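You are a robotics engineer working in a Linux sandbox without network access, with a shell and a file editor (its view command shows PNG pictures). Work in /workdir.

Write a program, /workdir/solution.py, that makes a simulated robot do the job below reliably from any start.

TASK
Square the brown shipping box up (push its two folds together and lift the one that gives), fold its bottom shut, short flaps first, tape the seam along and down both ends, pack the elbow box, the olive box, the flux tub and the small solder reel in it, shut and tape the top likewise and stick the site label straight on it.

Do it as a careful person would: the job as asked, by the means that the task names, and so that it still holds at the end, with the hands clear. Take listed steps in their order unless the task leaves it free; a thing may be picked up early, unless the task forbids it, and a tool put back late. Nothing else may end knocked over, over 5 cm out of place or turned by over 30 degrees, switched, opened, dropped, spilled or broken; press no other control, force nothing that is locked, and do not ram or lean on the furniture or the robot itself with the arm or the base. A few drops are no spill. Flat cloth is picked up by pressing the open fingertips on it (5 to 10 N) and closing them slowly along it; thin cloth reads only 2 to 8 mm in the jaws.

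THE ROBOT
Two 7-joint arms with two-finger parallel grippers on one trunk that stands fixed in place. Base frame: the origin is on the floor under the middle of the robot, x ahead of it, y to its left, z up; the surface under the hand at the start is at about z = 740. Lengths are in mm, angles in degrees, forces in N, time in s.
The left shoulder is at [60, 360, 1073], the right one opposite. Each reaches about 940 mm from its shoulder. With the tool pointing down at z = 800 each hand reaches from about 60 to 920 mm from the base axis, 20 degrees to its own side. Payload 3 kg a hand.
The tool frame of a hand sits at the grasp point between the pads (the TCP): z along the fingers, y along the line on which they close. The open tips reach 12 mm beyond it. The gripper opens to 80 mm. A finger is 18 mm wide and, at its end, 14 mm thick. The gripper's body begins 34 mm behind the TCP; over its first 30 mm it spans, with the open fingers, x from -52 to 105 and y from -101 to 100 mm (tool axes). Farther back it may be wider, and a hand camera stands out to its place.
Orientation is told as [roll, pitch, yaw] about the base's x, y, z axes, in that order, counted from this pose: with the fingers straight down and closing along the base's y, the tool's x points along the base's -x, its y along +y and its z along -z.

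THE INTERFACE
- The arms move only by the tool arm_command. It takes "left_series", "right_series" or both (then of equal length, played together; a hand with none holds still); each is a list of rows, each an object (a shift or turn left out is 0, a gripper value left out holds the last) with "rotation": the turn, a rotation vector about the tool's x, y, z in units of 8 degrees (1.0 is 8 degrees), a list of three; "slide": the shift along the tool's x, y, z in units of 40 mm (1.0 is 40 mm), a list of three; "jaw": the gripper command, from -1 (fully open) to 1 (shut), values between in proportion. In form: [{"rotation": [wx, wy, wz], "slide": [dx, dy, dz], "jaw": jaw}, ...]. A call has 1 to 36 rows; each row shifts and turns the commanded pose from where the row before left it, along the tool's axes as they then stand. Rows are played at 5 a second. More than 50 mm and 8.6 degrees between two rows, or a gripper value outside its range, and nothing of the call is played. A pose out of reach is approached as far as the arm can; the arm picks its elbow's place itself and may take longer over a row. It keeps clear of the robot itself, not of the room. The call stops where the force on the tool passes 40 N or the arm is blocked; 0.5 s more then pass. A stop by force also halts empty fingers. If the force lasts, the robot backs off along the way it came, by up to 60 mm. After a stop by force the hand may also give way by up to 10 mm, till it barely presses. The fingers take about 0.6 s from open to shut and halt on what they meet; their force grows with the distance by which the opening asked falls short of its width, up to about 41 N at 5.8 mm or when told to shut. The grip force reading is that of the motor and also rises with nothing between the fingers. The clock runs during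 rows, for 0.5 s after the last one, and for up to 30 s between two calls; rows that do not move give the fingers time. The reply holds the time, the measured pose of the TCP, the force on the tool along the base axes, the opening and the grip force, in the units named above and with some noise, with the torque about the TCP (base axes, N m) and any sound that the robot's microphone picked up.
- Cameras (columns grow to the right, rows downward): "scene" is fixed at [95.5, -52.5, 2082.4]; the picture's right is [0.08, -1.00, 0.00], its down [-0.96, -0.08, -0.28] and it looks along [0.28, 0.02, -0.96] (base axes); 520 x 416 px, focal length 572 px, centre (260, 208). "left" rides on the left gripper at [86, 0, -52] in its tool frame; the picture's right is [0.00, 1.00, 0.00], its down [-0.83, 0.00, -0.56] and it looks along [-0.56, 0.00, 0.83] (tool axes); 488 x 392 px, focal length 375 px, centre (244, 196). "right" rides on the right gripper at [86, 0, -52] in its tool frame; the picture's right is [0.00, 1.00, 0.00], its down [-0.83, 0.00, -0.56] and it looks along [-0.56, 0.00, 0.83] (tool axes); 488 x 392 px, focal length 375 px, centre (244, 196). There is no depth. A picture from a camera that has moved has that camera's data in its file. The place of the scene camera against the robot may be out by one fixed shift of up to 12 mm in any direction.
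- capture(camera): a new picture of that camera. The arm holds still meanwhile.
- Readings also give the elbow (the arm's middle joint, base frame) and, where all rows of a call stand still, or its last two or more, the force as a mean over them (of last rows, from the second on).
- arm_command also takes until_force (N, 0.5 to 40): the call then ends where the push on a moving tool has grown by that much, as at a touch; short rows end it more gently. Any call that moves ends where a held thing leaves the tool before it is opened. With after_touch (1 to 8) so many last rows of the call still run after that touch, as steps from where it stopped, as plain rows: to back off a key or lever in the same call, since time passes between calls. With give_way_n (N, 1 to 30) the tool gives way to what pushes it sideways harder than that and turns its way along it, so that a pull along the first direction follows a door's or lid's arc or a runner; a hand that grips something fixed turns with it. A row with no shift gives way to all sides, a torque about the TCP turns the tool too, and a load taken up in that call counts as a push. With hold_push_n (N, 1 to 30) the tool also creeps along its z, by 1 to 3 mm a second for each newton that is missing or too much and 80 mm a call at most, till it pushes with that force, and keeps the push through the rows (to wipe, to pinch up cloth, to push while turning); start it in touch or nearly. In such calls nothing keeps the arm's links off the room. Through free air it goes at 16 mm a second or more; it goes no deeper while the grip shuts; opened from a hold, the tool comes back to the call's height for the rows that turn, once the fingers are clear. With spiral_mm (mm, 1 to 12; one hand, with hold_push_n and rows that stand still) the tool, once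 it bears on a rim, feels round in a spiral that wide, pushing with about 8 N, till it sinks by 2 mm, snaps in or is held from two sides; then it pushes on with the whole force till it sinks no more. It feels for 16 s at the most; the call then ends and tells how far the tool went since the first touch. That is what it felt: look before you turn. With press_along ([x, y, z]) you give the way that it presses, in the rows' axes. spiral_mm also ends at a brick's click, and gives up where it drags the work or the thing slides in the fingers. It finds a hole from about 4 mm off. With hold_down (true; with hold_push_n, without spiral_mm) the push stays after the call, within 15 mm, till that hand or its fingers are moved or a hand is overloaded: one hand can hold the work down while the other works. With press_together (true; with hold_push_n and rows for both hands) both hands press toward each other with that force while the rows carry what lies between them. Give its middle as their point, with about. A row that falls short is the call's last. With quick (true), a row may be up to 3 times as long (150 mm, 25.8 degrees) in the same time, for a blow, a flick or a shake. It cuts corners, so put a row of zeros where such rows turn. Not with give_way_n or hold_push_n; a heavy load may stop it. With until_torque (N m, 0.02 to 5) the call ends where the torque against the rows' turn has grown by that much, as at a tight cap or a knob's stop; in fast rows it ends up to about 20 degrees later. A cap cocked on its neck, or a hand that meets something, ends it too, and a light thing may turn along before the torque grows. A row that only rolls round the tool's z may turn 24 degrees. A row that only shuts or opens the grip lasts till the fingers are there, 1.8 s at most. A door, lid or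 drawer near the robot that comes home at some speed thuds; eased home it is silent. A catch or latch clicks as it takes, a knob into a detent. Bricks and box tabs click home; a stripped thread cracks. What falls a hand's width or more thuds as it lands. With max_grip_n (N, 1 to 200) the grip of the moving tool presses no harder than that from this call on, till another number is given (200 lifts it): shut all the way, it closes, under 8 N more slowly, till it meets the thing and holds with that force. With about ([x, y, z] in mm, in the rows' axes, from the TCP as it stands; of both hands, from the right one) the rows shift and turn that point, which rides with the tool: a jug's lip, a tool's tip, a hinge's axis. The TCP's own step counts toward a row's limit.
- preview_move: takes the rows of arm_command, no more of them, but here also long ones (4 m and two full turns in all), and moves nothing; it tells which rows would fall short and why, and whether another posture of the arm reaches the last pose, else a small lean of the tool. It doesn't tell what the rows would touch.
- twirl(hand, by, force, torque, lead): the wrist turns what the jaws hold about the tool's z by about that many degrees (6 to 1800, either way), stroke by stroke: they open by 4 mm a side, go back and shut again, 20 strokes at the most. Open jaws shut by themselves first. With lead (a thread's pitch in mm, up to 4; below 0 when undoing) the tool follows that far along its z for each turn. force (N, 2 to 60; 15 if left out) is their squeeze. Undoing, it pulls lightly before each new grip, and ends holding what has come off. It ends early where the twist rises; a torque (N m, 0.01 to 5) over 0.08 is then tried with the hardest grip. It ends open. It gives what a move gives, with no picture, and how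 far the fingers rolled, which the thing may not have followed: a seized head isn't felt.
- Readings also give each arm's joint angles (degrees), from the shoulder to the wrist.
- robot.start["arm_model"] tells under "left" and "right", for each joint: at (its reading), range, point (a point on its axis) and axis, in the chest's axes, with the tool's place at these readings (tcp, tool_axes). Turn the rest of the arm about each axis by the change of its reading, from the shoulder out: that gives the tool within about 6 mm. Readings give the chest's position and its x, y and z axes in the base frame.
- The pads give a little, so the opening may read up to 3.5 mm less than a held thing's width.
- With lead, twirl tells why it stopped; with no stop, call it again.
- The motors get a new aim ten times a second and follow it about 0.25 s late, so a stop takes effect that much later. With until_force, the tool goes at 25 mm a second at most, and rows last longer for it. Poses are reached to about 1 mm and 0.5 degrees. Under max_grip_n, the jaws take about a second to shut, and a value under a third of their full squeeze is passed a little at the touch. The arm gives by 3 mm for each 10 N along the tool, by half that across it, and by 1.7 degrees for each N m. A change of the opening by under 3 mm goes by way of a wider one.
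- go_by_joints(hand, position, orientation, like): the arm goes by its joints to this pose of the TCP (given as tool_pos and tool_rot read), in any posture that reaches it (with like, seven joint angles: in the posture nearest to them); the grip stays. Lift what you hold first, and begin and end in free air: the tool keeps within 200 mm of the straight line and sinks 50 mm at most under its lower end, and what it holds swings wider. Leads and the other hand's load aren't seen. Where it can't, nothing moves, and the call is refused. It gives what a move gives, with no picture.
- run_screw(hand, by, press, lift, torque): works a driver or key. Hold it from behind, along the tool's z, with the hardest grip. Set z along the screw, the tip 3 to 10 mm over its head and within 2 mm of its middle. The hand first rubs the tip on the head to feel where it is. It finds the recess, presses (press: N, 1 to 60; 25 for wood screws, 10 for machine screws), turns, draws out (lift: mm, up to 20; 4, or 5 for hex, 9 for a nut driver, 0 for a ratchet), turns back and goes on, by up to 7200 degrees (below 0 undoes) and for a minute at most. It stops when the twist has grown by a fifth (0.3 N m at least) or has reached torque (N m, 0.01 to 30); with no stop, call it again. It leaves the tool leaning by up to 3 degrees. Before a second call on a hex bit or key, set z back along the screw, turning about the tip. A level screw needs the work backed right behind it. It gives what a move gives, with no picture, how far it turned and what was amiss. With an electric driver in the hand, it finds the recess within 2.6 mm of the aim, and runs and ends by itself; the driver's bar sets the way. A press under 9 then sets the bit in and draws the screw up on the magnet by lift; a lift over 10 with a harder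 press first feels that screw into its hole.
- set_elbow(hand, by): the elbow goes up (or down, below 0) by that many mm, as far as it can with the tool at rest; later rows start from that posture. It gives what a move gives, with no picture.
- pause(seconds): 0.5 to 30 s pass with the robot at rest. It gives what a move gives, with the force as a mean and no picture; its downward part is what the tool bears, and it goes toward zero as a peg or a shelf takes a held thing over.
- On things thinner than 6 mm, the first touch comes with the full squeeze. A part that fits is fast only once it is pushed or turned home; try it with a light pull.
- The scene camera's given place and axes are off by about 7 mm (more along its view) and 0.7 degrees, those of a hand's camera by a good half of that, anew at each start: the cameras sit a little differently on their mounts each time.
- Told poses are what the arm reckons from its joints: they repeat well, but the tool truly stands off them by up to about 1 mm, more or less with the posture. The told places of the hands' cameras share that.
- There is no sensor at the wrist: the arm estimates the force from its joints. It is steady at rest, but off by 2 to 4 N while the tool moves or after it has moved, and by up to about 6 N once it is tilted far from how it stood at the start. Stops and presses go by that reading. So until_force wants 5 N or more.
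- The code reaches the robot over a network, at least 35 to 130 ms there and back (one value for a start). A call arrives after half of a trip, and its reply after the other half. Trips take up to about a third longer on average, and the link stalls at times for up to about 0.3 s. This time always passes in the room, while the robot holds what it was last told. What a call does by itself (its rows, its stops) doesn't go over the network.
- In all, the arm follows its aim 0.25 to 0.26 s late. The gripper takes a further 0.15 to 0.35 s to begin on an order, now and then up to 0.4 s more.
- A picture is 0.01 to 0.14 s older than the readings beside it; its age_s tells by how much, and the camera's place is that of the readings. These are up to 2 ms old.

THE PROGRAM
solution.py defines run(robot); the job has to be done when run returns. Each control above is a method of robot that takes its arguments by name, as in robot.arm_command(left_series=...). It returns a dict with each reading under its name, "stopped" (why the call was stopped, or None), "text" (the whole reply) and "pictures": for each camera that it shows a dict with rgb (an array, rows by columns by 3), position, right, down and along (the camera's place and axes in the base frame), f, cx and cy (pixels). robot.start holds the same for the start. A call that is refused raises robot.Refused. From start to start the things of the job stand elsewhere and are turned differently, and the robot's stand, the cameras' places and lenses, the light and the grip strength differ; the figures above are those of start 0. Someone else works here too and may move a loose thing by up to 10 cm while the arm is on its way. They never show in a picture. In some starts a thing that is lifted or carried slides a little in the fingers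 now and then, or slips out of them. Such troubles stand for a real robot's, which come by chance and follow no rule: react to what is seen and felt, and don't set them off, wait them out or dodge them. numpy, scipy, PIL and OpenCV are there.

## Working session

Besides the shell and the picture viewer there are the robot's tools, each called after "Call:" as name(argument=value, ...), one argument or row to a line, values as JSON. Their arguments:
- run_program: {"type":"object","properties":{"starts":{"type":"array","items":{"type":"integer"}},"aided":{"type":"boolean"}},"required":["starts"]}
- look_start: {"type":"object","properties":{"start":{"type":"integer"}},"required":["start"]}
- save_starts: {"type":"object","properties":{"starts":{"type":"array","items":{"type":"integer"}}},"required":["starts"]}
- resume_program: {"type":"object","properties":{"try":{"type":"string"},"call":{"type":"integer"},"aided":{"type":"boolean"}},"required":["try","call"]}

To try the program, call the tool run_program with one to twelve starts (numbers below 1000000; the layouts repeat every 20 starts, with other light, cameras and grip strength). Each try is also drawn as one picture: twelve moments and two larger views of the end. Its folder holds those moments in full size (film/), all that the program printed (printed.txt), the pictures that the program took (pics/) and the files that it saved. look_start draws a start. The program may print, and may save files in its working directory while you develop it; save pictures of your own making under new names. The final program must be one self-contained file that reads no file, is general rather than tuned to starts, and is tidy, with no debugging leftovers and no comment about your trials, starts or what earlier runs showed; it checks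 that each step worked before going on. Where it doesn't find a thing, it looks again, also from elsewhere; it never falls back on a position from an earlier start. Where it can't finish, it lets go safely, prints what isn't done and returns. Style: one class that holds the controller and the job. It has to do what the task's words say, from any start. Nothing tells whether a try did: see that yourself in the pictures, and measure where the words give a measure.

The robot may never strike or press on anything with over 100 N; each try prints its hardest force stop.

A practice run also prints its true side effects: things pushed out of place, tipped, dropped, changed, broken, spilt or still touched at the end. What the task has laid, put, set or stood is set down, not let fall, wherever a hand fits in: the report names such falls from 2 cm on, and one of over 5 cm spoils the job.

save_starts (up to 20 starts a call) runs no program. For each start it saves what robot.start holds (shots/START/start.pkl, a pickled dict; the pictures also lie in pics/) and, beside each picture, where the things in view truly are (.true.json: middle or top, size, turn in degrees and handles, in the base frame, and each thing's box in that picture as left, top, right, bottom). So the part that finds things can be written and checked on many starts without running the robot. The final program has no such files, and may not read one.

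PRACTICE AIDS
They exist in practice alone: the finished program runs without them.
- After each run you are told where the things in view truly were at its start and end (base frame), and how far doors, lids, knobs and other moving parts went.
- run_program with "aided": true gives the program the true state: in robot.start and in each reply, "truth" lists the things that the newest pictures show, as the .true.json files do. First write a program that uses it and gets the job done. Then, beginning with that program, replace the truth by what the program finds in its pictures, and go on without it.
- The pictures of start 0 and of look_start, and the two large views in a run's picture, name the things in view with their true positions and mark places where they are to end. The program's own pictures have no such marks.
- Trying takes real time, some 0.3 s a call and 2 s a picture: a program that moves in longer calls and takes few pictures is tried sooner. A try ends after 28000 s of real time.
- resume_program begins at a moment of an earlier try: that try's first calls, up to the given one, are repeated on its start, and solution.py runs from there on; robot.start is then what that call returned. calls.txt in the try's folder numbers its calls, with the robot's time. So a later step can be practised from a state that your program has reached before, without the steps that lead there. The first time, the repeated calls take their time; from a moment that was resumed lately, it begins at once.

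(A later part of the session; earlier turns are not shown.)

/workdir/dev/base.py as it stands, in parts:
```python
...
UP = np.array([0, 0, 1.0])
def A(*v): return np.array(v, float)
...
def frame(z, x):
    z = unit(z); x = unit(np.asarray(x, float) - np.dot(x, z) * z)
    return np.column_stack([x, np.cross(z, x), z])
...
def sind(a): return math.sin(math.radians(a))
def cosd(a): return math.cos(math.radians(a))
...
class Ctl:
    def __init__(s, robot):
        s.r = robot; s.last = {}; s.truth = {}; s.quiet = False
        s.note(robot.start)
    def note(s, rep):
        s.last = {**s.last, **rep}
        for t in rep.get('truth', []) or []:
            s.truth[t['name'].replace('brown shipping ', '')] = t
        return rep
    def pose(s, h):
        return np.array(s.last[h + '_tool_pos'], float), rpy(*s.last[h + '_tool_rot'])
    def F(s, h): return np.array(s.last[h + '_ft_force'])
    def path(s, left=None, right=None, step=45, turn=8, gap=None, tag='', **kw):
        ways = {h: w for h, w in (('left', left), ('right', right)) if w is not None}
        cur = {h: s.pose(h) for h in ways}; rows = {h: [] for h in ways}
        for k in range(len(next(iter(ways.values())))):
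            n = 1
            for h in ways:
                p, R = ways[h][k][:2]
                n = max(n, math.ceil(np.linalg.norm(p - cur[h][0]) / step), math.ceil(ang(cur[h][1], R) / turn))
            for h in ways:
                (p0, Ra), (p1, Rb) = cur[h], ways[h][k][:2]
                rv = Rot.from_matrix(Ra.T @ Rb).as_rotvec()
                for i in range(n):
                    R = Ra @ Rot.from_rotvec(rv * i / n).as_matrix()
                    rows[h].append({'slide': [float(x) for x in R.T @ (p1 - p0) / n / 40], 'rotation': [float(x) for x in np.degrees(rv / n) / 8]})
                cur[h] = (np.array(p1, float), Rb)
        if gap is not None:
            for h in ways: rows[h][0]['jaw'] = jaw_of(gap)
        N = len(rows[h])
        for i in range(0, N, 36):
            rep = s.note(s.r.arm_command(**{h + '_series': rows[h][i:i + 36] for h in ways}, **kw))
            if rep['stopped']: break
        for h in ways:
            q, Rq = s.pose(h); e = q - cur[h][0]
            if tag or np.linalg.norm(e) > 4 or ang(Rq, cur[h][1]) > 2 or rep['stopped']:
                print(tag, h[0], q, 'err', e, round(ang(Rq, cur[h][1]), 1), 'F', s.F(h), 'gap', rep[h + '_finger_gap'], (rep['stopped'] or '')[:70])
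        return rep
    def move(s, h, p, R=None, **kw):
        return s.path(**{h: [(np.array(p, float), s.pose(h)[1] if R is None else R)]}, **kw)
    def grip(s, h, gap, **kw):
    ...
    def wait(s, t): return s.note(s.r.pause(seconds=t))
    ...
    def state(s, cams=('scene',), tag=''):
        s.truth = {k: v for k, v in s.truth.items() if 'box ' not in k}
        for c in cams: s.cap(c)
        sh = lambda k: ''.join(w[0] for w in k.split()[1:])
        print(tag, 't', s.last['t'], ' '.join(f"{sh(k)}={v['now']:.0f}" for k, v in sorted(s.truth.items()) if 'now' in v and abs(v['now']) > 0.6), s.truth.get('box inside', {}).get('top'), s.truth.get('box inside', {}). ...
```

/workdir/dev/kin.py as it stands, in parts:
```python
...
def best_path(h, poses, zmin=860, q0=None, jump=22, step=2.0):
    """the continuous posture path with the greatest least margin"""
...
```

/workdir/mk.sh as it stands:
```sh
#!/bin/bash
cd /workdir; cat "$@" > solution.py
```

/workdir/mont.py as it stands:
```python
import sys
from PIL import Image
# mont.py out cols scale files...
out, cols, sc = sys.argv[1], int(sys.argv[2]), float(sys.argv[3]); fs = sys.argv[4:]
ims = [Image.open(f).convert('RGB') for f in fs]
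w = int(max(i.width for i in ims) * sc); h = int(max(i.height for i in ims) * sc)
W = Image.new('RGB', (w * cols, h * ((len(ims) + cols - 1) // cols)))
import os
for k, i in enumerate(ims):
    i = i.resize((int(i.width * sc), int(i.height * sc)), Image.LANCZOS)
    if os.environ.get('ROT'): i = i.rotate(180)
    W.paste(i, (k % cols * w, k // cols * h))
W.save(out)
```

View /workdir/v/m1.png

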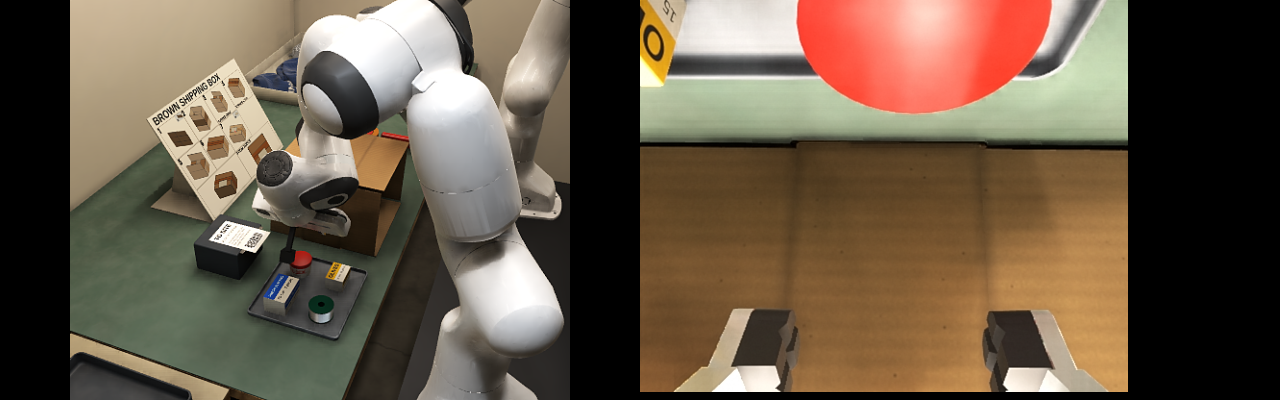

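```bash
cd /workdir; cat > dev/k2.py <<'E'
from kin import *
def poses(h, C, psi, beta, e0, e1, z0, z1):
    v = A(cosd(psi), sind(psi), 0); u = A(sind(psi), -cosd(psi), 0); sg = 1 if h == 'left' else -1
    out = []
    for k in np.linspace(0, 1, 10):
        e = e0 + (e1 - e0) * k; w = -v * cosd(e) + UP * sind(e)
        R = frame(sg * u * cosd(beta) - w * sind(beta), w)
        out.append((A(*C, z0 + (z1 - z0) * k + 50 * math.sin(math.pi * k)) - sg * u * 122 - R @ A(-9, 0, 12), R))
    return out
for C, psi in (((450, -170), 0), ((450, -280), 0), ((560, -200), 0), ((480, -200), 20), ((480, -200), -20)):
    print(C, psi)
    for beta in (10, 25, 40):
        print('  b', beta, end=': ')
        for e0, e1 in ((0, 90), (45, 135), (90, 180)):
            print((e0, e1), [round(best_path(h, poses(h, C, psi, beta, e0, e1, 860, 860), zmin=850, step=3)[0]) for h in ('left', 'right')], end='  ')
        print()
E
cd dev; time python k2.py
```

```text
(450, -170) 0
  b 10: (0, 90) [38, 27]  (45, 135) [39, 30]  (90, 180) [13, 22]  
  b 25: (0, 90) [21, 16]  (45, 135) [26, 20]  (90, 180) [4, 28]  
  b 40: (0, 90) [-102, 10]  (45, 135) [7, 13]  (90, 180) [6, 26]  
(450, -280) 0
  b 10: (0, 90) [38, 38]  (45, 135) [41, 41]  (90, 180) [10, 31]  
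  b 25: (0, 90) [9, 26]  (45, 135) [15, 29]  (90, 180) [1, 34]  
  b 40: (0, 90) [-102, 15]  (45, 135) [3, 19]  (90, 180) [5, 34]  
(560, -200) 0
  b 10: (0, 90) [49, 46]  (45, 135) [43, 49]  (90, 180) [-109, 7]  
  b 25: (0, 90) [30, 35]  (45, 135) [31, 39]  (90, 180) [-8, 10]  
  b 40: (0, 90) [1, 28]  (45, 135) [18, 32]  (90, 180) [3, 16]  
(480, -200) 20
  b 10: (0, 90) [10, 55]  (45, 135) [13, 54]  (90, 180) [22, 21]  
  b 25: (0, 90) [-103, 42]  (45, 135) [-100, 46]  (90, 180) [19, 25]  
  b 40: (0, 90) [11, 31]  (45, 135) [6, 35]  (90, 180) [7, 27]  
(480, -200) -20
  b 10: (0, 90) [55, 13]  (45, 135) [37, 16]  (90, 180) [-9, 21]  
  b 25: (0, 90) [52, 7]  (45, 135) [31, 9]  (90, 180) [-8, 18]  
  b 40: (0, 90) [32, 7]  (45, 135) [28, 7]  (90, 180) [-8, 16]  
real	0m2.096s
user	0m1.983s
sys	0m0.164s
```

```bash
cd /workdir
python - <<'E'
s=open('dev/base.py').read()
s=s.replace("""        s.note(robot.start)
""","""        s.note(robot.start); s.cmd = {h: s.pose(h) for h in ('left', 'right')}
""")
s=s.replace("cur = {h: s.pose(h) for h in ways}","cur = {h: s.cmd[h] for h in ways}")
s=s.replace("""            q, Rq = s.pose(h); e = q - cur[h][0]
""","""            q, Rq = s.pose(h); e = q - cur[h][0]
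            s.cmd[h] = (q, Rq) if rep['stopped'] else cur[h]
""")
s=s.replace("s.pose(h)[1] if R is None","s.cmd[h][1] if R is None")
s=s.replace("""        for h in ways:
            q, Rq""","""        for l in rep['text'].splitlines():
            if not l.startswith(('left', 'right', 'chest', 't:', 'stopped')): print('   >>', l[:150])
        for h in ways:
            q, Rq""")
open('dev/base.py','w').write(s)
E
cat > dev/e1.py <<'E'
def run(robot):
    c = Ctl(robot)
    u = A(0, -1, 0); v = A(1, 0, 0)
    def hands(C, e, half, beta):
        w = -v * cosd(e) + UP * sind(e); out = []
        for sg in (1, -1):
            R = frame(sg * u * cosd(beta) - w * sind(beta), w)
            out.append((C - sg * u * half - R @ A(-9, 0, 12), R))
        return out
    def go(seq, **kw):
        H = [hands(*s) for s in seq]
        return c.path(left=[h[0] for h in H], right=[h[1] for h in H], **kw)
    def rep(tag): c.state(('scene',), tag=f'{tag} {c.F("left")} {c.F("right")}'); print(c.truth.get('box'))
    C = A(443, -119, 868)
    c.path(left=[(c.cmd['left'][0] + A(0, 30, 150), c.cmd['left'][1])], right=[(c.cmd['right'][0] + UP * 100, c.cmd['right'][1])])
    go([(C + UP * 120, 60, 160, 30), (C + UP * 60, 0, 160, 8), (C, 0, 150, 8)], gap=50, tag='pre'); rep('pre')
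    print(c.last['left_joint angles'], c.last['right_joint angles'])
    go([(C, 0, 126, 8)], step=10, tag='near')
    for half in (123, 121, 120): go([(C, 0, half, 8)], step=3); c.wait(.5); rep(half)
    # clamp point is 44 above the middle of the tube
    M = C - UP * 41
    def st(e, z): 
        return (A(M[0], M[1], z) + 41 * (UP * cosd(e) + v * sind(e)), e, 120, 8 + 12 * e / 90)
    go([st(0, 850), st(15, 875), st(30, 905), st(45, 915)], step=20, turn=6, tag='45'); rep(45)
    go([st(60, 915), st(75, 905), st(90, 890)], step=20, turn=6, tag='90'); rep(90)
    go([st(90, 876)], step=5, tag='down'); rep('down')
    p = st(90, 876)
    go([(p[0], 90, 150, 20), (p[0] + UP * 150, 90, 170, 30)], step=15); rep('free')
    c.state(('scene', 'left', 'right'))
E
./mk.sh dev/base.py dev/e1.py
```

```text
(no output)
```

Call:
resume_program(
  try="runs/013_start9",
  call=75,
  aided=true,
)

```text
start 9: the program ran to its end; ended at 63 s after 24 calls; force stops 7, the hardest at 49 N; side effects: none; picture: runs/016_start9/film.png
truly, at the start (base frame, mm): brown shipping box middle [445.0, -85.0, 742.0], turned -90.0 degrees; elbow box middle [450.0, 225.0, 764.0], turned -90.0 degrees; brown shipping box inside top [400.0, -85.0, 828.0], turned -90.0 degrees; olive box middle [360.0, 128.0, 760.0], turned -90.0 degrees; flux tub middle [450.0, 125.0, 764.0], turned -90.0 degrees; small solder reel middle [360.0, 230.0, 759.0], turned -90.0 degrees; site label middle [589.0, 140.0, 815.0], turned -90.0 degrees; brown shipping box front top flap middle [539.0, -85.0, 742.0], turned to 0.0 degrees (shut 90.0, open 0.0); brown shipping box back top flap middle [539.0, -255.0, 752.0], turned to 0.0 degrees (shut 90.0, open 0.0); brown shipping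 box left top flap middle [535.0, -50.0, 749.0], turned to 0.0 degrees (shut 90.0, open 0.0); shipping box leaflet middle [815.0, -170.0, 873.0], turned -90.0 degrees; brown shipping box back wall middle [445.0, -255.0, 752.0], turned to 178.0 degrees (shut 90.0, open 0.0); brown shipping box left wall middle [445.0, -50.0, 749.0], turned to 2.0 degrees (shut 90.0, open 0.0); brown shipping box front bottom flap middle [351.0, -85.0, 742.0], turned to 0.0 degrees (shut 90.0, open 0.0); brown shipping box left bottom flap middle [355.0, -50.0, 749.0], turned to 0.0 degrees (shut 90.0, open 0.0); brown shipping box back bottom flap middle [351.0, -255.0, 752.0], turned to 0.0 degrees (shut 90.0, open 0.0)
truly, at the end (base frame, mm): brown shipping box middle [352.0, -119.0, 876.0], turned -88.0 degrees; elbow box middle [450.0, 225.0, 764.0], turned -90.0 degrees; brown shipping box inside top [439.0, -116.0, 921.0], turned -88.0 degrees; olive box middle [361.0, 128.0, 760.0], turned -90.0 degrees; flux tub middle [454.0, 128.0, 764.0], turned -100.0 degrees; small solder reel middle [360.0, 230.0, 759.0], turned -90.0 degrees; site label middle [589.0, 140.0, 815.0], turned -90.0 degrees; brown shipping box right bottom flap middle [442.0, -241.0, 966.0], turned to -0.0 degrees (shut 90.0, open 0.0); brown shipping box left bottom flap middle [436.0, 3.0, 966.0], turned to 0.0 degrees (shut 90.0, open 0.0); brown shipping box right wall middle [442.0, -241.0, 876.0], turned to 88.1 degrees (shut 90.0, open 0.0); brown shipping box left wall middle [436.0, 3.0, 876.0], turned to 88.1 degrees (shut 90.0, open 0.0); brown shipping box back bottom flap middle [526.0, -119.0, 970.0], turned to 0.1 degrees (shut 90.0, open 0.0); brown shipping box front bottom flap middle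 [352.0, -119.0, 970.0], turned to 0.1 degrees (shut 90.0, open 0.0); brown shipping box back wall middle [526.0, -119.0, 876.0], turned to 91.9 degrees (shut 90.0, open 0.0); brown shipping box right top flap middle [442.0, -241.0, 787.0], turned to -0.0 degrees (shut 90.0, open 0.0); brown shipping box left top flap middle [436.0, 3.0, 787.0], turned to 0.0 degrees (shut 90.0, open 0.0)
truly, parts that move: brown shipping box front top flap turns from 90 (shut) to 0 (open) degrees: 0 at the start, 0 to 0.1 on the way, 0.1 at the end; brown shipping box back top flap turns from 90 (shut) to 0 (open) degrees: 0 at the start, 0 to 0.3 on the way, 0.3 at the end; brown shipping box left top flap turns from 90 (shut) to 0 (open) degrees: 0 at the start, 0 to 0 on the way, 0 at the end; brown shipping box back wall turns from 90 (shut) to 0 (open) degrees: 178 at the start, 91.3 to 178 on the way, 91.9 at the end; brown shipping box left wall turns from 90 (shut) to 0 (open) degrees: 2 at the start, 2 to 135 on the way, 88.1 at the end; brown shipping box front bottom flap turns from 90 (shut) to 0 (open) degrees: 0 at the start, 0 to 0.1 on the way, 0.1 at the end; brown shipping box left bottom flap turns from 90 (shut) to 0 (open) degrees: 0 at the start, 0 to 0 on the way, 0 at the end; brown shipping box back bottom flap turns from 90 (shut) to 0 (open) degrees: 0 at the start, 0 to 0.1 on the way, 0.1 at the end
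4 (left hand): the force on the tool passed its limit a
121 [-5.7  1.   3.7] [ 2.  -4.1  1.7] t 50.7 bw=93 lw=87 rw=87 None None tilt 0
{'name': 'brown shipping box', 'centre': [442.0, -111.0, 742.0], 'size': [240.0, 101.0, 4.0], 'yaw': -90.0, 'tilt': 0, 'foot_top_z': [740.0, 744.0]}
   >> stops so far: 7, the hardest at 49 N
 l [434.   18.1 874.9] err [1.6 6.5 6.9] 4.0 F [-5. -2.  4.] gap 50.3 stopped in row 4 (left hand): the force on the tool passed its limit a
 r [ 433.7 -257.8  869.2] err [ 1.3 -8.2  1.2] 1.0 F [ 1.9 -2.3  1.1] gap 50.0 stopped in row 4 (left hand): the force on the tool passed its limit a
120 [-6.2 -3.   4.1] [ 1.1 -3.3  0.2] t 53.3 bw=93 lw=87 rw=87 None None tilt 0
{'name': 'brown shipping box', 'centre': [443.0, -113.0, 742.0], 'size': [240.0, 101.0, 4.0], 'yaw': -90.0, 'tilt': 0, 'foot_top_z': [740.0, 743.0]}
   >> stops so far: 7, the hardest at 49 N
45 l [463.2  18.7 950.6] err [-0.6  8.2 -1.6] 0.7 F [-5.4 17.6  0.6] gap 50.0 
45 r [ 463.1 -256.2  952.4] err [-0.7 -7.7  0.2] 0.9 F [  1.3 -21.8  -0.6] gap 50.0 
45 [-5.4 17.6  0.6] [  1.3 -21.8  -0.6] t 56.2 bw=91 lw=89 rw=89 None None tilt 45
{'name': 'brown shipping box', 'centre': [379.0, -119.0, 851.0], 'size': [240.0, 101.0, 4.0], 'yaw': -89.0, 'tilt': 45, 'foot_top_z': [812.0, 890.0]}
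   >> stops so far: 7, the hardest at 49 N
90 l [485.1  18.1 901.7] err [ 1.1  8.9 -0.9] 1.0 F [-3.9 19.   2.4] gap 50.0 
90 r [ 484.7 -257.9  902.2] err [  0.7 -10.7  -0.4] 0.9 F [  2.6 -21.6   0.7] gap 50.0 
90 [-3.9 19.   2.4] [  2.6 -21.6   0.7] t 58.6 lw=89 rw=89 None None tilt 90
{'name': 'brown shipping box', 'centre': [355.0, -119.0, 889.0], 'size': [240.0, 101.0, 4.0], 'yaw': -89.0, 'tilt': 90, 'foot_top_z': [838.0, 940.0]}
   >> stops so far: 7, the hardest at 49 N
down l [484.5  18.2 888. ] err [ 0.5  9.  -0.6] 1.1 F [-5.  19.3  4.3] gap 50.0 
down r [ 484.7 -258.   889.2] err [  0.7 -10.8   0.6] 0.9 F [  1.4 -22.1   4.1] gap 50.0 
down [-5.  19.3  4.3] [  1.4 -22.1   4.1] t 59.9 lw=88 rw=88 None None tilt 90
{'name': 'brown shipping box', 'centre': [354.0, -119.0, 876.0], 'size': [240.0, 101.0, 4.0], 'yaw': -89.0, 'tilt': 90, 'foot_top_z': [826.0, 927.0]}
   >> stops so far: 7, the hardest at 49 N
free [-4.5 -1.7  0.2] [ 2.1 -1.  -0.1] t 63.1 lw=88 rw=88 None None tilt 90
{'name': 'brown shipping box', 'centre': [352.0, -119.0, 876.0], 'size': [240.0, 101.0, 4.0], 'yaw': -88.0, 'tilt': 90, 'foot_top_z': [826.0, 927.0]}
 t 63.1 bw=92 lw=88 rw=88 [439.0, -116.0, 921.0] -88.0 tilt 90
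```

```bash
cd /workdir; head -30 runs/016_start9/printed.txt | grep -v "^{" | cut -c1-200; python mont.py v/m1.png 3 1 runs/016_start9/film/{07,08,11}* 
```

```text
   >> stops so far: 2, the hardest at 49 N
   >> stops so far: 3, the hardest at 49 N
pre l [432.1  41.4 883.2] err [-0.3 -0.2 15.2] 0.6 F [-6.3 -1.9  7.1] gap 50.0 stopped in row 31 (left hand): the force on the tool passed its limit 
pre r [ 432.7 -282.   880. ] err [ 0.3 -2.4 12. ] 0.4 F [ 1.5 -1.9  0.6] gap 50.0 stopped in row 31 (left hand): the force on the tool passed its limit 
pre [-6.3 -1.9  7.1] [ 1.5 -1.9  0.6] t 44.2 bw=96 lw=84 rw=84 None None tilt 0
[-30.5, 34.5, 46.9, 145.1, 106.3, 64.4, -88.3] [-13.8, 23.7, -6.8, 146.2, 78.8, 94.9, -80.8]
   >> stops so far: 4, the hardest at 49 N
near l [433.   25.5 876.1] err [0.6 7.9 8.1] 5.2 F [-3.6 -1.9  1.5] gap 50.0 stopped in row 3 (left hand): the force on the tool passed its limit a
near r [ 433.  -260.5  871.7] err [ 0.6 -4.9  3.7] 0.0 F [ 2.6 -1.6 -0.5] gap 50.0 stopped in row 3 (left hand): the force on the tool passed its limit a
   >> stops so far: 5, the hardest at 49 N
 l [432.2  20.9 875.5] err [-0.2  6.3  7.5] 3.9 F [-5.3 -0.2  3.2] gap 50.0 stopped in row 5 (left hand): the force on the tool passed its limit a
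 r [ 433.2 -256.6  870. ] err [ 0.8 -4.   2. ] 0.4 F [ 1.  -2.9  0.7] gap 50.0 stopped in row 5 (left hand): the force on the tool passed its limit a
123 [-5.6 -2.9  2.6] [ 0.7 -3.7  0.7] t 48.1 bw=95 lw=85 rw=85 None None tilt 0
   >> stops so far: 6, the hardest at 49 N
 l [431.5  18.6 875.3] err [-0.9  6.   7.3] 3.7 F [-4.4 -1.   5.3] gap 50.0 stopped in row 4 (left hand): the force on the tool passed its limit a
 r [ 433.  -257.   869.9] err [ 0.6 -6.4  1.9] 0.6 F [ 1.9 -3.5  0.4] gap 50.0 stopped in row 4 (left hand): the force on the tool passed its limit a
121 [-5.7  1.   3.7] [ 2.  -4.1  1.7] t 50.7 bw=93 lw=87 rw=87 None None tilt 0
   >> stops so far: 7, the hardest at 49 N
 l [434.   18.1 874.9] err [1.6 6.5 6.9] 4.0 F [-5. -2.  4.] gap 50.3 stopped in row 4 (left hand): the force on the tool passed its limit a
 r [ 433.7 -257.8  869.2] err [ 1.3 -8.2  1.2] 1.0 F [ 1.9 -2.3  1.1] gap 50.0 stopped in row 4 (left hand): the force on the tool passed its limit a
120 [-6.2 -3.   4.1] [ 1.1 -3.3  0.2] t 53.3 bw=93 lw=87 rw=87 None None tilt 0
   >> stops so far: 7, the hardest at 49 N
45 l [463.2  18.7 950.6] err [-0.6  8.2 -1.6] 0.7 F [-5.4 17.6  0.6] gap 50.0 
45 r [ 463.1 -256.2  952.4] err [-0.7 -7.7  0.2] 0.9 F [  1.3 -21.8  -0.6] gap 50.0 
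45 [-5.4 17.6  0.6] [  1.3 -21.8  -0.6] t 56.2 bw=91 lw=89 rw=89 None None tilt 45
```

View /workdir/v/m1.png

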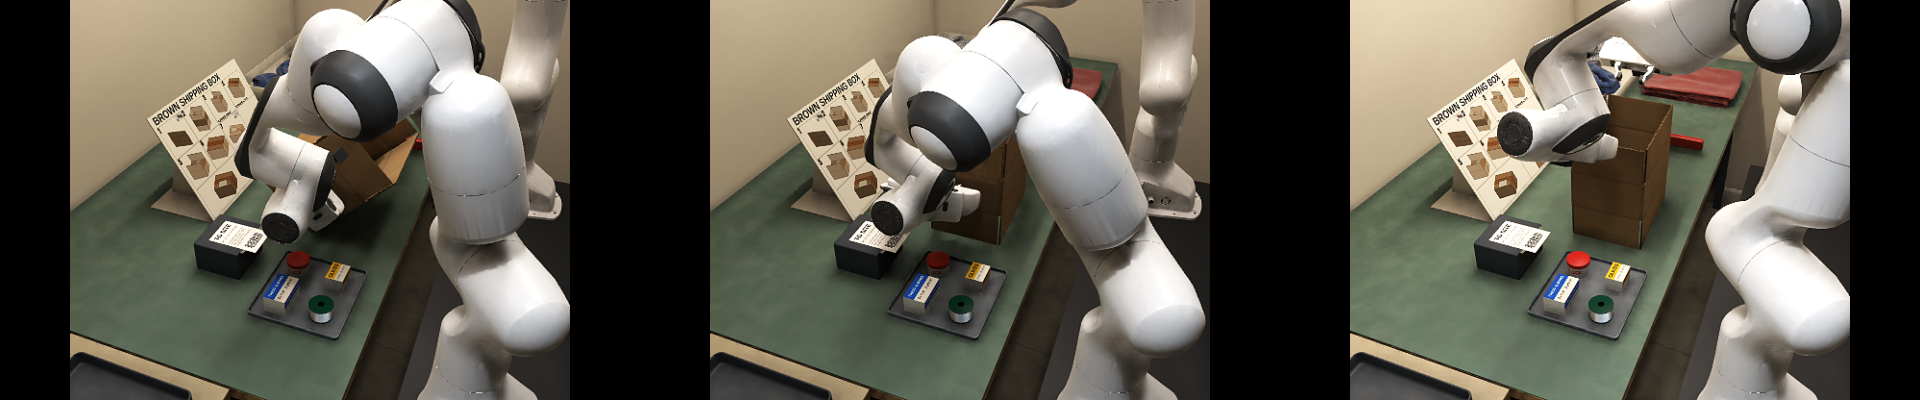

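```bash
cd /workdir
sed -i "s/'t:', 'stopped')/'t:', 'stop')/" dev/base.py
tail -1 runs/016_start9/calls.txt
cat > dev/e1.py <<'E'
def run(robot):
    c = Ctl(robot)
    v = A(cosd(2), sind(2), 0); u = np.cross(v, UP); C = A(439, -119, 923)
    def rep(tag): c.state(('scene', 'left', 'right'), tag=f'{tag} {c.F("left")} {c.F("right")} {c.truth.get("box", {}).get("centre")}')
    def sh(ph, r, up=0):
        out = []
        for sg in (1, -1):
            n = sg * u   # inward
            P = C - n * 120 + r * (n * sind(ph) + UP * cosd(ph)) + 3.5 * (-n * cosd(ph) + UP * sind(ph))
            off = np.interp(ph, [80, 100], [52, 42])
            out.append((P - n * off + UP * (12 + up), frame(-UP, -v)))
        return out
    def go(H, **kw): return c.path(left=[h[0] for h in H], right=[h[1] for h in H], **kw)
    go([sh(-12, 75, 50), sh(-12, 75)], gap=80, tag='pre'); rep('pre')
    go([sh(0, 75), sh(15, 72), sh(30, 65)], step=15); rep(30)
    go([sh(45, 58), sh(60, 50)], step=15); rep(60)
    go([sh(75, 42), sh(90, 36)], step=15); rep(90)
    go([sh(105, 34), sh(120, 34)], step=10); rep(120)
    go([sh(130, 34)], step=10); rep(130)
    go([sh(90, 36, 40)], step=20); rep('off')
    c.wait(5); rep('wait')
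    go([sh(105, 34), sh(130, 34)], step=10); c.wait(5); rep(130)
    go([sh(90, 36, 40)], step=20); rep('off')
    go([sh(90, 36, 130)]); rep('up')
E
./mk.sh dev/base.py dev/e1.py
```

```text
99 63.4 s capture
```

Call:
resume_program(
  try="runs/016_start9",
  call=99,
  aided=true,
)

```text
start 9: the program ran to its end; ended at 92 s after 45 calls; force stops 5, the hardest at 47 N; side effects: none; picture: runs/017_start9/film.png
truly, at the start (base frame, mm): brown shipping box middle [445.0, -85.0, 742.0], turned -90.0 degrees; elbow box middle [450.0, 225.0, 764.0], turned -90.0 degrees; brown shipping box inside top [400.0, -85.0, 828.0], turned -90.0 degrees; olive box middle [360.0, 128.0, 760.0], turned -90.0 degrees; flux tub middle [450.0, 125.0, 764.0], turned -90.0 degrees; small solder reel middle [360.0, 230.0, 759.0], turned -90.0 degrees; site label middle [589.0, 140.0, 815.0], turned -90.0 degrees; brown shipping box front top flap middle [539.0, -85.0, 742.0], turned to 0.0 degrees (shut 90.0, open 0.0); brown shipping box back top flap middle [539.0, -255.0, 752.0], turned to 0.0 degrees (shut 90.0, open 0.0); brown shipping box left top flap middle [535.0, -50.0, 749.0], turned to 0.0 degrees (shut 90.0, open 0.0); shipping box leaflet middle [815.0, -170.0, 873.0], turned -90.0 degrees; brown shipping box back wall middle [445.0, -255.0, 752.0], turned to 178.0 degrees (shut 90.0, open 0.0); brown shipping box left wall middle [445.0, -50.0, 749.0], turned to 2.0 degrees (shut 90.0, open 0.0); brown shipping box front bottom flap middle [351.0, -85.0, 742.0], turned to 0.0 degrees (shut 90.0, open 0.0); brown shipping box left bottom flap middle [355.0, -50.0, 749.0], turned to 0.0 degrees (shut 90.0, open 0.0); brown shipping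 box back bottom flap middle [351.0, -255.0, 752.0], turned to 0.0 degrees (shut 90.0, open 0.0)
truly, at the end (base frame, mm): brown shipping box middle [352.0, -122.0, 876.0], turned -88.0 degrees; elbow box middle [450.0, 225.0, 764.0], turned -90.0 degrees; brown shipping box inside top [439.0, -119.0, 921.0], turned -88.0 degrees; olive box middle [361.0, 128.0, 760.0], turned -90.0 degrees; flux tub middle [454.0, 128.0, 764.0], turned -100.0 degrees; small solder reel middle [360.0, 230.0, 759.0], turned -90.0 degrees; site label middle [589.0, 140.0, 815.0], turned -90.0 degrees; brown shipping box right bottom flap middle [442.0, -200.0, 936.0], turned to 73.5 degrees (shut 90.0, open 0.0); brown shipping box left bottom flap middle [436.0, -40.0, 934.0], turned to 75.3 degrees (shut 90.0, open 0.0); brown shipping box back bottom flap middle [526.0, -118.0, 970.0], turned to 0.1 degrees (shut 90.0, open 0.0); brown shipping box front bottom flap middle [353.0, -122.0, 970.0], turned to 1.3 degrees (shut 90.0, open 0.0); brown shipping box left wall middle [435.0, 2.0, 876.0], turned to 89.2 degrees (shut 90.0, open 0.0); brown shipping box right wall middle [443.0, -242.0, 876.0], turned to 89.2 degrees (shut 90.0, open 0.0); brown shipping box back wall middle [526.0, -118.0, 876.0], turned to 90.8 degrees (shut 90.0, open 0.0); brown shipping box left top flap middle [435.0, 2.0, 787.0], turned to 0.0 degrees (shut 90.0, open 0.0); brown shipping box right top flap middle [443.0, -242.0, 787.0], turned to -0.0 degrees (shut 90.0, open 0.0)
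truly, parts that move: brown shipping box front top flap turns from 90 (shut) to 0 (open) degrees: 0 at the start, 0 to 0.3 on the way, 0.3 at the end; brown shipping box back top flap turns from 90 (shut) to 0 (open) degrees: 0 at the start, 0 to 0.7 on the way, 0.4 at the end; brown shipping box left top flap turns from 90 (shut) to 0 (open) degrees: 0 at the start, 0 to 0 on the way, 0 at the end; brown shipping box back wall turns from 90 (shut) to 0 (open) degrees: 178 at the start, 90.8 to 178 on the way, 90.8 at the end; brown shipping box left wall turns from 90 (shut) to 0 (open) degrees: 2 at the start, 2 to 89.2 on the way, 89.2 at the end; brown shipping box front bottom flap turns from 90 (shut) to 0 (open) degrees: 0 at the start, 0 to 1.4 on the way, 1.3 at the end; brown shipping box left bottom flap turns from 90 (shut) to 0 (open) degrees: 0 at the start, 0 to 127.1 on the way, 75.3 at the end; brown shipping box back bottom flap turns from 90 (shut) to 0 (open) degrees: 0 at the start, 0 to 0.1 on the way, 0.1 at the end
pre l [ 432.6   72.1 1007.5] err [ 0.3  0.2 -0.1] 0.2 F [ 0.5  1.6 -0.4] gap 79.9 
pre r [ 445.5 -310.7 1007.6] err [-0.2 -0.8 -0. ] 0.5 F [-0.2 -0.2  1.4] gap 79.9 
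pre [ 0.5  1.6 -0.4] [-0.2 -0.2  1.4] [352.0, -119.0, 876.0] t 67.2 bw=92 lw=88 rw=88 [439.0, -116.0, 921.0] -88.0 tilt 90
30 [-1.1  2.1  2.7] [ 2.3 -3.6  7.1] [352.0, -119.0, 876.0] t 69.1 bw=92 lbf=30 lw=88 rbf=30 rw=88 None None tilt 90
60 [0.3 0.9 5.8] [ 1.  -0.1  7.2] [352.0, -119.0, 876.0] t 70.7 bw=92 lbf=58 lw=88 rbf=57 rw=88 None None tilt 90
90 [ 0.6 -0.5  6. ] [0.2 3.2 6.4] [352.0, -120.0, 876.0] t 71.8 bw=91 fbf=1 lbf=84 lw=89 rbf=84 rw=89 [439.0, -117.0, 921.0] -89.0 tilt 90
120 [-1.8  1.5  7.4] [ 1.2 -1.3  7.5] [352.0, -120.0, 876.0] t 73.0 bw=91 fbf=1 lbf=114 lw=89 rbf=112 rw=89 [439.0, -118.0, 921.0] -89.0 tilt 90
130 [-0.5 -0.8  6. ] [0.8 1.4 8. ] [353.0, -120.0, 876.0] t 74.0 btf=1 bw=91 fbf=1 lbf=124 lw=89 rbf=122 rw=89 None None tilt 90
off [-0.6  0.1 -1.1] [1.8 0.5 0.5] [352.0, -120.0, 876.0] t 75.5 bw=92 fbf=1 lbf=64 lw=88 rbf=62 rw=88 None None tilt 90
wait [-0.2  1.6 -1.3] [ 0.8 -0.5  1.1] [352.0, -120.0, 876.0] t 81.3 bw=92 fbf=1 lbf=64 lw=88 rbf=62 rw=88 None None tilt 90
130 [-0.2 -1.   5.4] [1.7 2.6 5.5] [353.0, -122.0, 876.0] t 89.0 bw=91 fbf=1 lbf=127 lw=89 rbf=124 rw=89 None None tilt 90
off [-0.4  0.7 -2.2] [ 0.7 -0.1  0.8] [352.0, -122.0, 876.0] t 90.6 bw=91 fbf=1 lbf=75 lw=89 rbf=74 rw=89 [439.0, -119.0, 921.0] -88.0 tilt 90
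up [ 0.8  1.7 -2.4] [ 1.3 -1.4  0.1] [352.0, -122.0, 876.0] t 91.7 bw=91 fbf=1 lbf=75 lw=89 rbf=74 rw=89 [439.0, -119.0, 921.0] -88.0 tilt 90
```

```bash
cd /workdir
tail -1 runs/017_start9/calls.txt
cat > dev/e1.py <<'E'
def run(robot):
    c = Ctl(robot)
    v = A(cosd(2), sind(2), 0); u = np.cross(v, UP); C = A(439, -120, 927)
    def rep(tag): c.state(('scene', 'left', 'right'), tag=f'{tag} {c.F("left")} {c.F("right")} {c.truth.get("box", {}).get("centre")} {c.truth.get("box", {}).get("yaw")}')
    def lg(ph, r, up=0, t=20, d=45):
        out = []
        for sg in (1, -1):
            n = -sg * v   # inward for this hand's flap; left takes the far one
            P = C - n * 85 - sg * u * d + r * (n * sind(ph) + UP * cosd(ph)) + 3.5 * (-n * cosd(ph) + UP * sind(ph))
            R = frame(sg * u * sind(t) - UP * cosd(t), -sg * u)
            out.append((P - n * 12 - R @ A(9, 0, 12) + UP * up, R))
        return out
    def go(H, **kw): return c.path(left=[h[0] for h in H], right=[h[1] for h in H], **kw)
    go([lg(-12, 72, 70, d=90), lg(-12, 72, 50), lg(-12, 72)], gap=0, tag='pre'); rep('pre')
    go([lg(0, 72), lg(15, 70), lg(30, 68)], step=15); rep(30)
    go([lg(45, 66), lg(60, 64)], step=15); rep(60)
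    go([lg(75, 62), lg(88, 60)], step=15); rep(88)
    go([lg(92, 60)], step=15); rep(92)
    c.wait(30); rep('wait')
    go([lg(60, 64), lg(30, 68), lg(10, 72, 40, d=80)], step=20); rep('off')
    c.wait(30); rep('wait')
E
./mk.sh dev/base.py dev/e1.py
```

```text
144 91.9 s capture
```

Call:
resume_program(
  try="runs/017_start9",
  call=144,
  aided=true,
)

```text
start 9: the program ran to its end; ended at 165 s after 32 calls; force stops 5, the hardest at 58 N; side effects: order box back bottom is still touched; order box front bottom is still touched; picture: runs/018_start9/film.png
truly, at the start (base frame, mm): brown shipping box middle [445.0, -85.0, 742.0], turned -90.0 degrees; elbow box middle [450.0, 225.0, 764.0], turned -90.0 degrees; brown shipping box inside top [400.0, -85.0, 828.0], turned -90.0 degrees; olive box middle [360.0, 128.0, 760.0], turned -90.0 degrees; flux tub middle [450.0, 125.0, 764.0], turned -90.0 degrees; small solder reel middle [360.0, 230.0, 759.0], turned -90.0 degrees; site label middle [589.0, 140.0, 815.0], turned -90.0 degrees; brown shipping box front top flap middle [539.0, -85.0, 742.0], turned to 0.0 degrees (shut 90.0, open 0.0); brown shipping box back top flap middle [539.0, -255.0, 752.0], turned to 0.0 degrees (shut 90.0, open 0.0); brown shipping box left top flap middle [535.0, -50.0, 749.0], turned to 0.0 degrees (shut 90.0, open 0.0); shipping box leaflet middle [815.0, -170.0, 873.0], turned -90.0 degrees; brown shipping box back wall middle [445.0, -255.0, 752.0], turned to 178.0 degrees (shut 90.0, open 0.0); brown shipping box left wall middle [445.0, -50.0, 749.0], turned to 2.0 degrees (shut 90.0, open 0.0); brown shipping box front bottom flap middle [351.0, -85.0, 742.0], turned to 0.0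 degrees (shut 90.0, open 0.0); brown shipping box left bottom flap middle [355.0, -50.0, 749.0], turned to 0.0 degrees (shut 90.0, open 0.0); brown shipping box back bottom flap middle [351.0, -255.0, 752.0], turned to 0.0 degrees (shut 90.0, open 0.0)
truly, at the end (base frame, mm): brown shipping box middle [370.0, -130.0, 876.0], turned -79.0 degrees; elbow box middle [450.0, 225.0, 764.0], turned -90.0 degrees; brown shipping box inside top [455.0, -114.0, 921.0], turned -79.0 degrees; olive box middle [361.0, 128.0, 760.0], turned -90.0 degrees; flux tub middle [454.0, 128.0, 764.0], turned -100.0 degrees; small solder reel middle [360.0, 230.0, 759.0], turned -90.0 degrees; site label middle [589.0, 140.0, 815.0], turned -90.0 degrees; brown shipping box front bottom flap middle [377.0, -129.0, 970.0], turned to 10.4 degrees (shut 90.0, open 0.0); brown shipping box back bottom flap middle [532.0, -99.0, 970.0], turned to 10.4 degrees (shut 90.0, open 0.0); brown shipping box left bottom flap middle [440.0, -35.0, 933.0], turned to 76.7 degrees (shut 90.0, open 0.0); brown shipping box right bottom flap middle [470.0, -192.0, 933.0], turned to 76.7 degrees (shut 90.0, open 0.0); brown shipping box back wall middle [540.0, -97.0, 876.0], turned to 90.1 degrees (shut 90.0, open 0.0); brown shipping box left wall middle [432.0, 6.0, 876.0], turned to 89.9 degrees (shut 90.0, open 0.0); brown shipping box right wall middle [478.0, -233.0, 876.0], turned to 89.9 degrees (shut 90.0, open 0.0); brown shipping box front top flap middle [371.0, -130.0, 783.0], turned to 1.5 degrees (shut 90.0, open 0.0); brown shipping box back top flap middle [541.0, -97.0, 783.0], turned to -1.1 degrees (shut 90.0, open 0.0)
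truly, parts that move: brown shipping box front top flap turns from 90 (shut) to 0 (open) degrees: 0 at the start, -0.9 to 2.2 on the way, 1.5 at the end; brown shipping box back top flap turns from 90 (shut) to 0 (open) degrees: 0 at the start, -1.1 to 1 on the way, -1.1 at the end; brown shipping box left top flap turns from 90 (shut) to 0 (open) degrees: 0 at the start, 0 to 0 on the way, 0 at the end; brown shipping box back wall turns from 90 (shut) to 0 (open) degrees: 178 at the start, 90.1 to 178 on the way, 90.1 at the end; brown shipping box left wall turns from 90 (shut) to 0 (open) degrees: 2 at the start, 2 to 89.9 on the way, 89.9 at the end; brown shipping box front bottom flap turns from 90 (shut) to 0 (open) degrees: 0 at the start, 0 to 10.4 on the way, 10.4 at the end; brown shipping box left bottom flap turns from 90 (shut) to 0 (open) degrees: 0 at the start, 0 to 127.1 on the way, 76.7 at the end; brown shipping box back bottom flap turns from 90 (shut) to 0 (open) degrees: 0 at the start, 0 to 10.4 on the way, 10.4 at the end
ts limit 
 r [ 358.9 -165.3 1011.7] err [-15.5  -2.4   9.7] 1.2 F [-6.3 -4.2  4.6] gap 0.0 stopped in row 6 (right hand): the force on the tool passed its limit 
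30 [5.7 5.3 1.7] [-6.3 -4.2  4.6] [358.0, -125.0, 876.0] -85.0 t 97.9 bbf=8 btf=1 bw=90 fbf=9 lbf=76 lw=90 rbf=74 rw=90 [444.0, -117.0, 921.0] -85.0 tilt 90
 l [ 530.6  -62.9 1012.4] err [49.7 15.  36. ] 3.0 F [4.8 4.2 0.7] gap 0.0 stopped in row 3 (right hand): the force on the tool passed its limit 
 r [ 362.5 -166.4 1011.3] err [-34.6  -4.3  34.9] 1.5 F [-6.4 -4.5  3.4] gap 0.0 stopped in row 3 (right hand): the force on the tool passed its limit 
60 [4.8 4.2 0.7] [-6.4 -4.5  3.4] [361.0, -126.0, 876.0] -83.0 t 99.2 bbf=8 bw=90 fbf=9 ftf=1 lbf=76 lw=90 rbf=74 rw=90 [447.0, -115.0, 921.0] -83.0 tilt 90
 l [ 533.   -60.2 1012.2] err [58.3 17.9 65.3] 4.0 F [6.  6.5 1. ] gap 0.0 stopped in row 3 (right hand): the force on the tool passed its limit 
 r [ 367.  -166.6 1010.7] err [-36.3  -4.7  63.8] 1.5 F [-6.6 -3.5  3. ] gap 0.0 stopped in row 3 (right hand): the force on the tool passed its limit 
88 [6.  6.5 1. ] [-6.6 -3.5  3. ] [365.0, -127.0, 876.0] -82.0 t 100.4 bbf=8 bw=90 fbf=9 ftf=1 lbf=76 lw=90 rbf=74 rw=90 [450.0, -114.0, 921.0] -82.0 tilt 90
 l [ 534.9  -58.2 1011.6] err [60.4 19.9 68.8] 4.9 F [4.2 6.1 3.4] gap 0.0 stopped in row 3 (right hand): the force on the tool passed its limit 
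 r [ 371.1 -167.3 1009.9] err [-32.4  -5.4  67.1] 1.6 F [-5.2 -4.   3.8] gap 0.0 stopped in row 3 (right hand): the force on the tool passed its limit 
92 [4.2 6.1 3.4] [-5.2 -4.   3.8] [368.0, -128.0, 876.0] -80.0 t 101.7 bbf=8 btf=-1 bw=90 fbf=9 ftf=2 lbf=76 lw=90 rbf=74 rw=90 [453.0, -114.0, 921.0] -80.0 tilt 90
wait [3.2 4.7 2.1] [-4.2 -3.8  3.5] [368.0, -128.0, 876.0] -80.0 t 132.4 bbf=10 btf=-1 bw=90 fbf=10 ftf=2 lbf=76 lw=90 rbf=76 rw=90 [453.0, -114.0, 921.0] -80.0 tilt 90
 l [ 533.5  -57.3 1011.1] err [  9.2 -16.  -41.8] 5.0 F [3.4 2.1 0.7] gap 0.0 stopped in row 3 (right hand): the force on the tool passed its limit 
 r [ 374.2 -168.5 1009.2] err [ 20.5  30.2 -43.7] 1.1 F [-4.7 -4.7  3.6] gap 0.0 stopped in row 3 (right hand): the force on the tool passed its limit 
off [3.4 2.1 0.7] [-4.7 -4.7  3.6] [370.0, -130.0, 876.0] -79.0 t 133.6 bbf=10 btf=-1 bw=90 fbf=10 ftf=2 lbf=76 lw=90 rbf=76 rw=90 [455.0, -114.0, 921.0] -79.0 tilt 90
wait [2.7 3.  1.3] [-3.9 -4.3  2.4] [370.0, -130.0, 876.0] -79.0 t 164.4 bbf=10 btf=-1 bw=90 fbf=10 ftf=2 lbf=77 lw=90 rbf=77 rw=90 [455.0, -114.0, 921.0] -79.0 tilt 90
```

```bash
cd /workdir; head -5 runs/018_start9/printed.txt | cut -c1-200; P=runs/018_start9/pics; ls $P | grep png | tr '\n' ' '; python mont.py v/m1.png 3 1 $(ls $P/*.png | sed -n '4,9p')
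```

```text
pre l [ 552.8  -75.  1010.8] err [-0.1  0.4 -0.3] 0.4 F [0.8 0.1 2. ] gap 0.0 
pre r [ 325.3 -164.6 1011.3] err [0.2 0.  0.2] 0.4 F [ 2.  -0.9  1.5] gap 0.0 
pre [0.8 0.1 2. ] [ 2.  -0.9  1.5] [352.0, -122.0, 876.0] -88.0 t 95.9 bw=91 fbf=1 lbf=75 lw=89 rbf=74 rw=89 [439.0, -119.0, 921.0] -88.0 tilt 90
 l [ 529.9  -66.5 1012.5] err [26.3 10.6 10.5] 1.9 F [5.7 5.3 1.7] gap 0.0 stopped in row 6 (right hand): the force on the tool passed its limit 
 r [ 358.9 -165.3 1011.7] err [-15.5  -2.4   9.7] 1.2 F [-6.3 -4.2  4.6] gap 0.0 stopped in row 6 (right hand): the force on the tool passed its limit 
164_right.png 167_scene.png 168_left.png 169_right.png 171_scene.png 172_left.png 173_right.png 175_scene.png 176_left.png 177_right.png 179_scene.png 180_left.png 181_right.png 183_scene.png 184_left.png 185_right.png 188_scene.png 189_left.png 190_right.png 192_scene.png 193_left.png 194_right.png 197_scene.png 198_left.png 199_right.png 
```

View /workdir/v/m1.png

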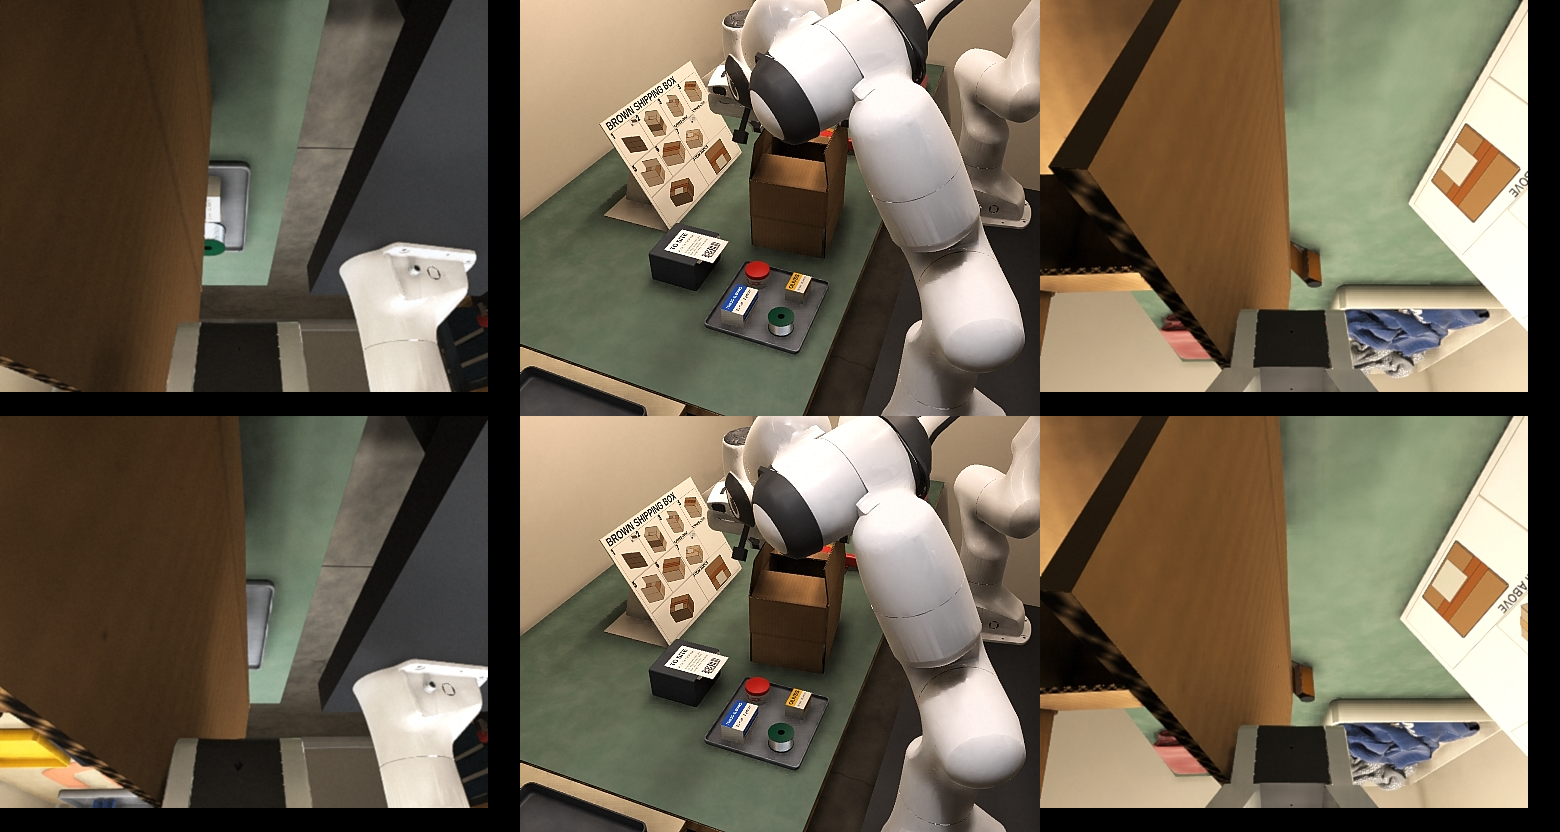

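```bash
cd /workdir
cat > dev/e1.py <<'E'
def run(robot):
    c = Ctl(robot)
    v = A(cosd(2), sind(2), 0); u = np.cross(v, UP); C = A(439, -119, 923)
    def rep(tag): c.state(('scene', 'left', 'right'), tag=f'{tag} {c.F("left")} {c.F("right")}')
    def sh(ph, r, up=0):
        out = []
        for sg in (1, -1):
            n = sg * u   # inward
            P = C - n * 120 + r * (n * sind(ph) + UP * cosd(ph)) + 3.5 * (-n * cosd(ph) + UP * sind(ph))
            off = np.interp(ph, [80, 100], [52, 42])
            out.append((P - n * off + UP * (12 + up), frame(-UP, -v)))
        return out
    def go(H, **kw): return c.path(left=[h[0] for h in H], right=[h[1] for h in H], **kw)
    go([sh(-12, 75, 50), sh(-12, 75)], gap=80)
    go([sh(0, 75), sh(15, 72), sh(30, 65), sh(45, 58), sh(60, 50), sh(75, 42), sh(90, 36)], step=15)
    for T in (10, 20, 30):
        go([sh(105, 34), sh(130, 34)], step=10); c.wait(T); rep(130)
        go([sh(90, 36, 40)], step=20); rep(f'off {T}')
    c.wait(30); rep('wait')
    go([sh(105, 34), sh(130, 34), sh(140, 34)], step=10); rep(140)
    go([sh(148, 34)], step=5); rep(148)
    go([sh(90, 36, 40)], step=20); rep('off')
    go([sh(90, 36, 130)]); rep('up')
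E
./mk.sh dev/base.py dev/e1.py
```

```text
(no output)
```

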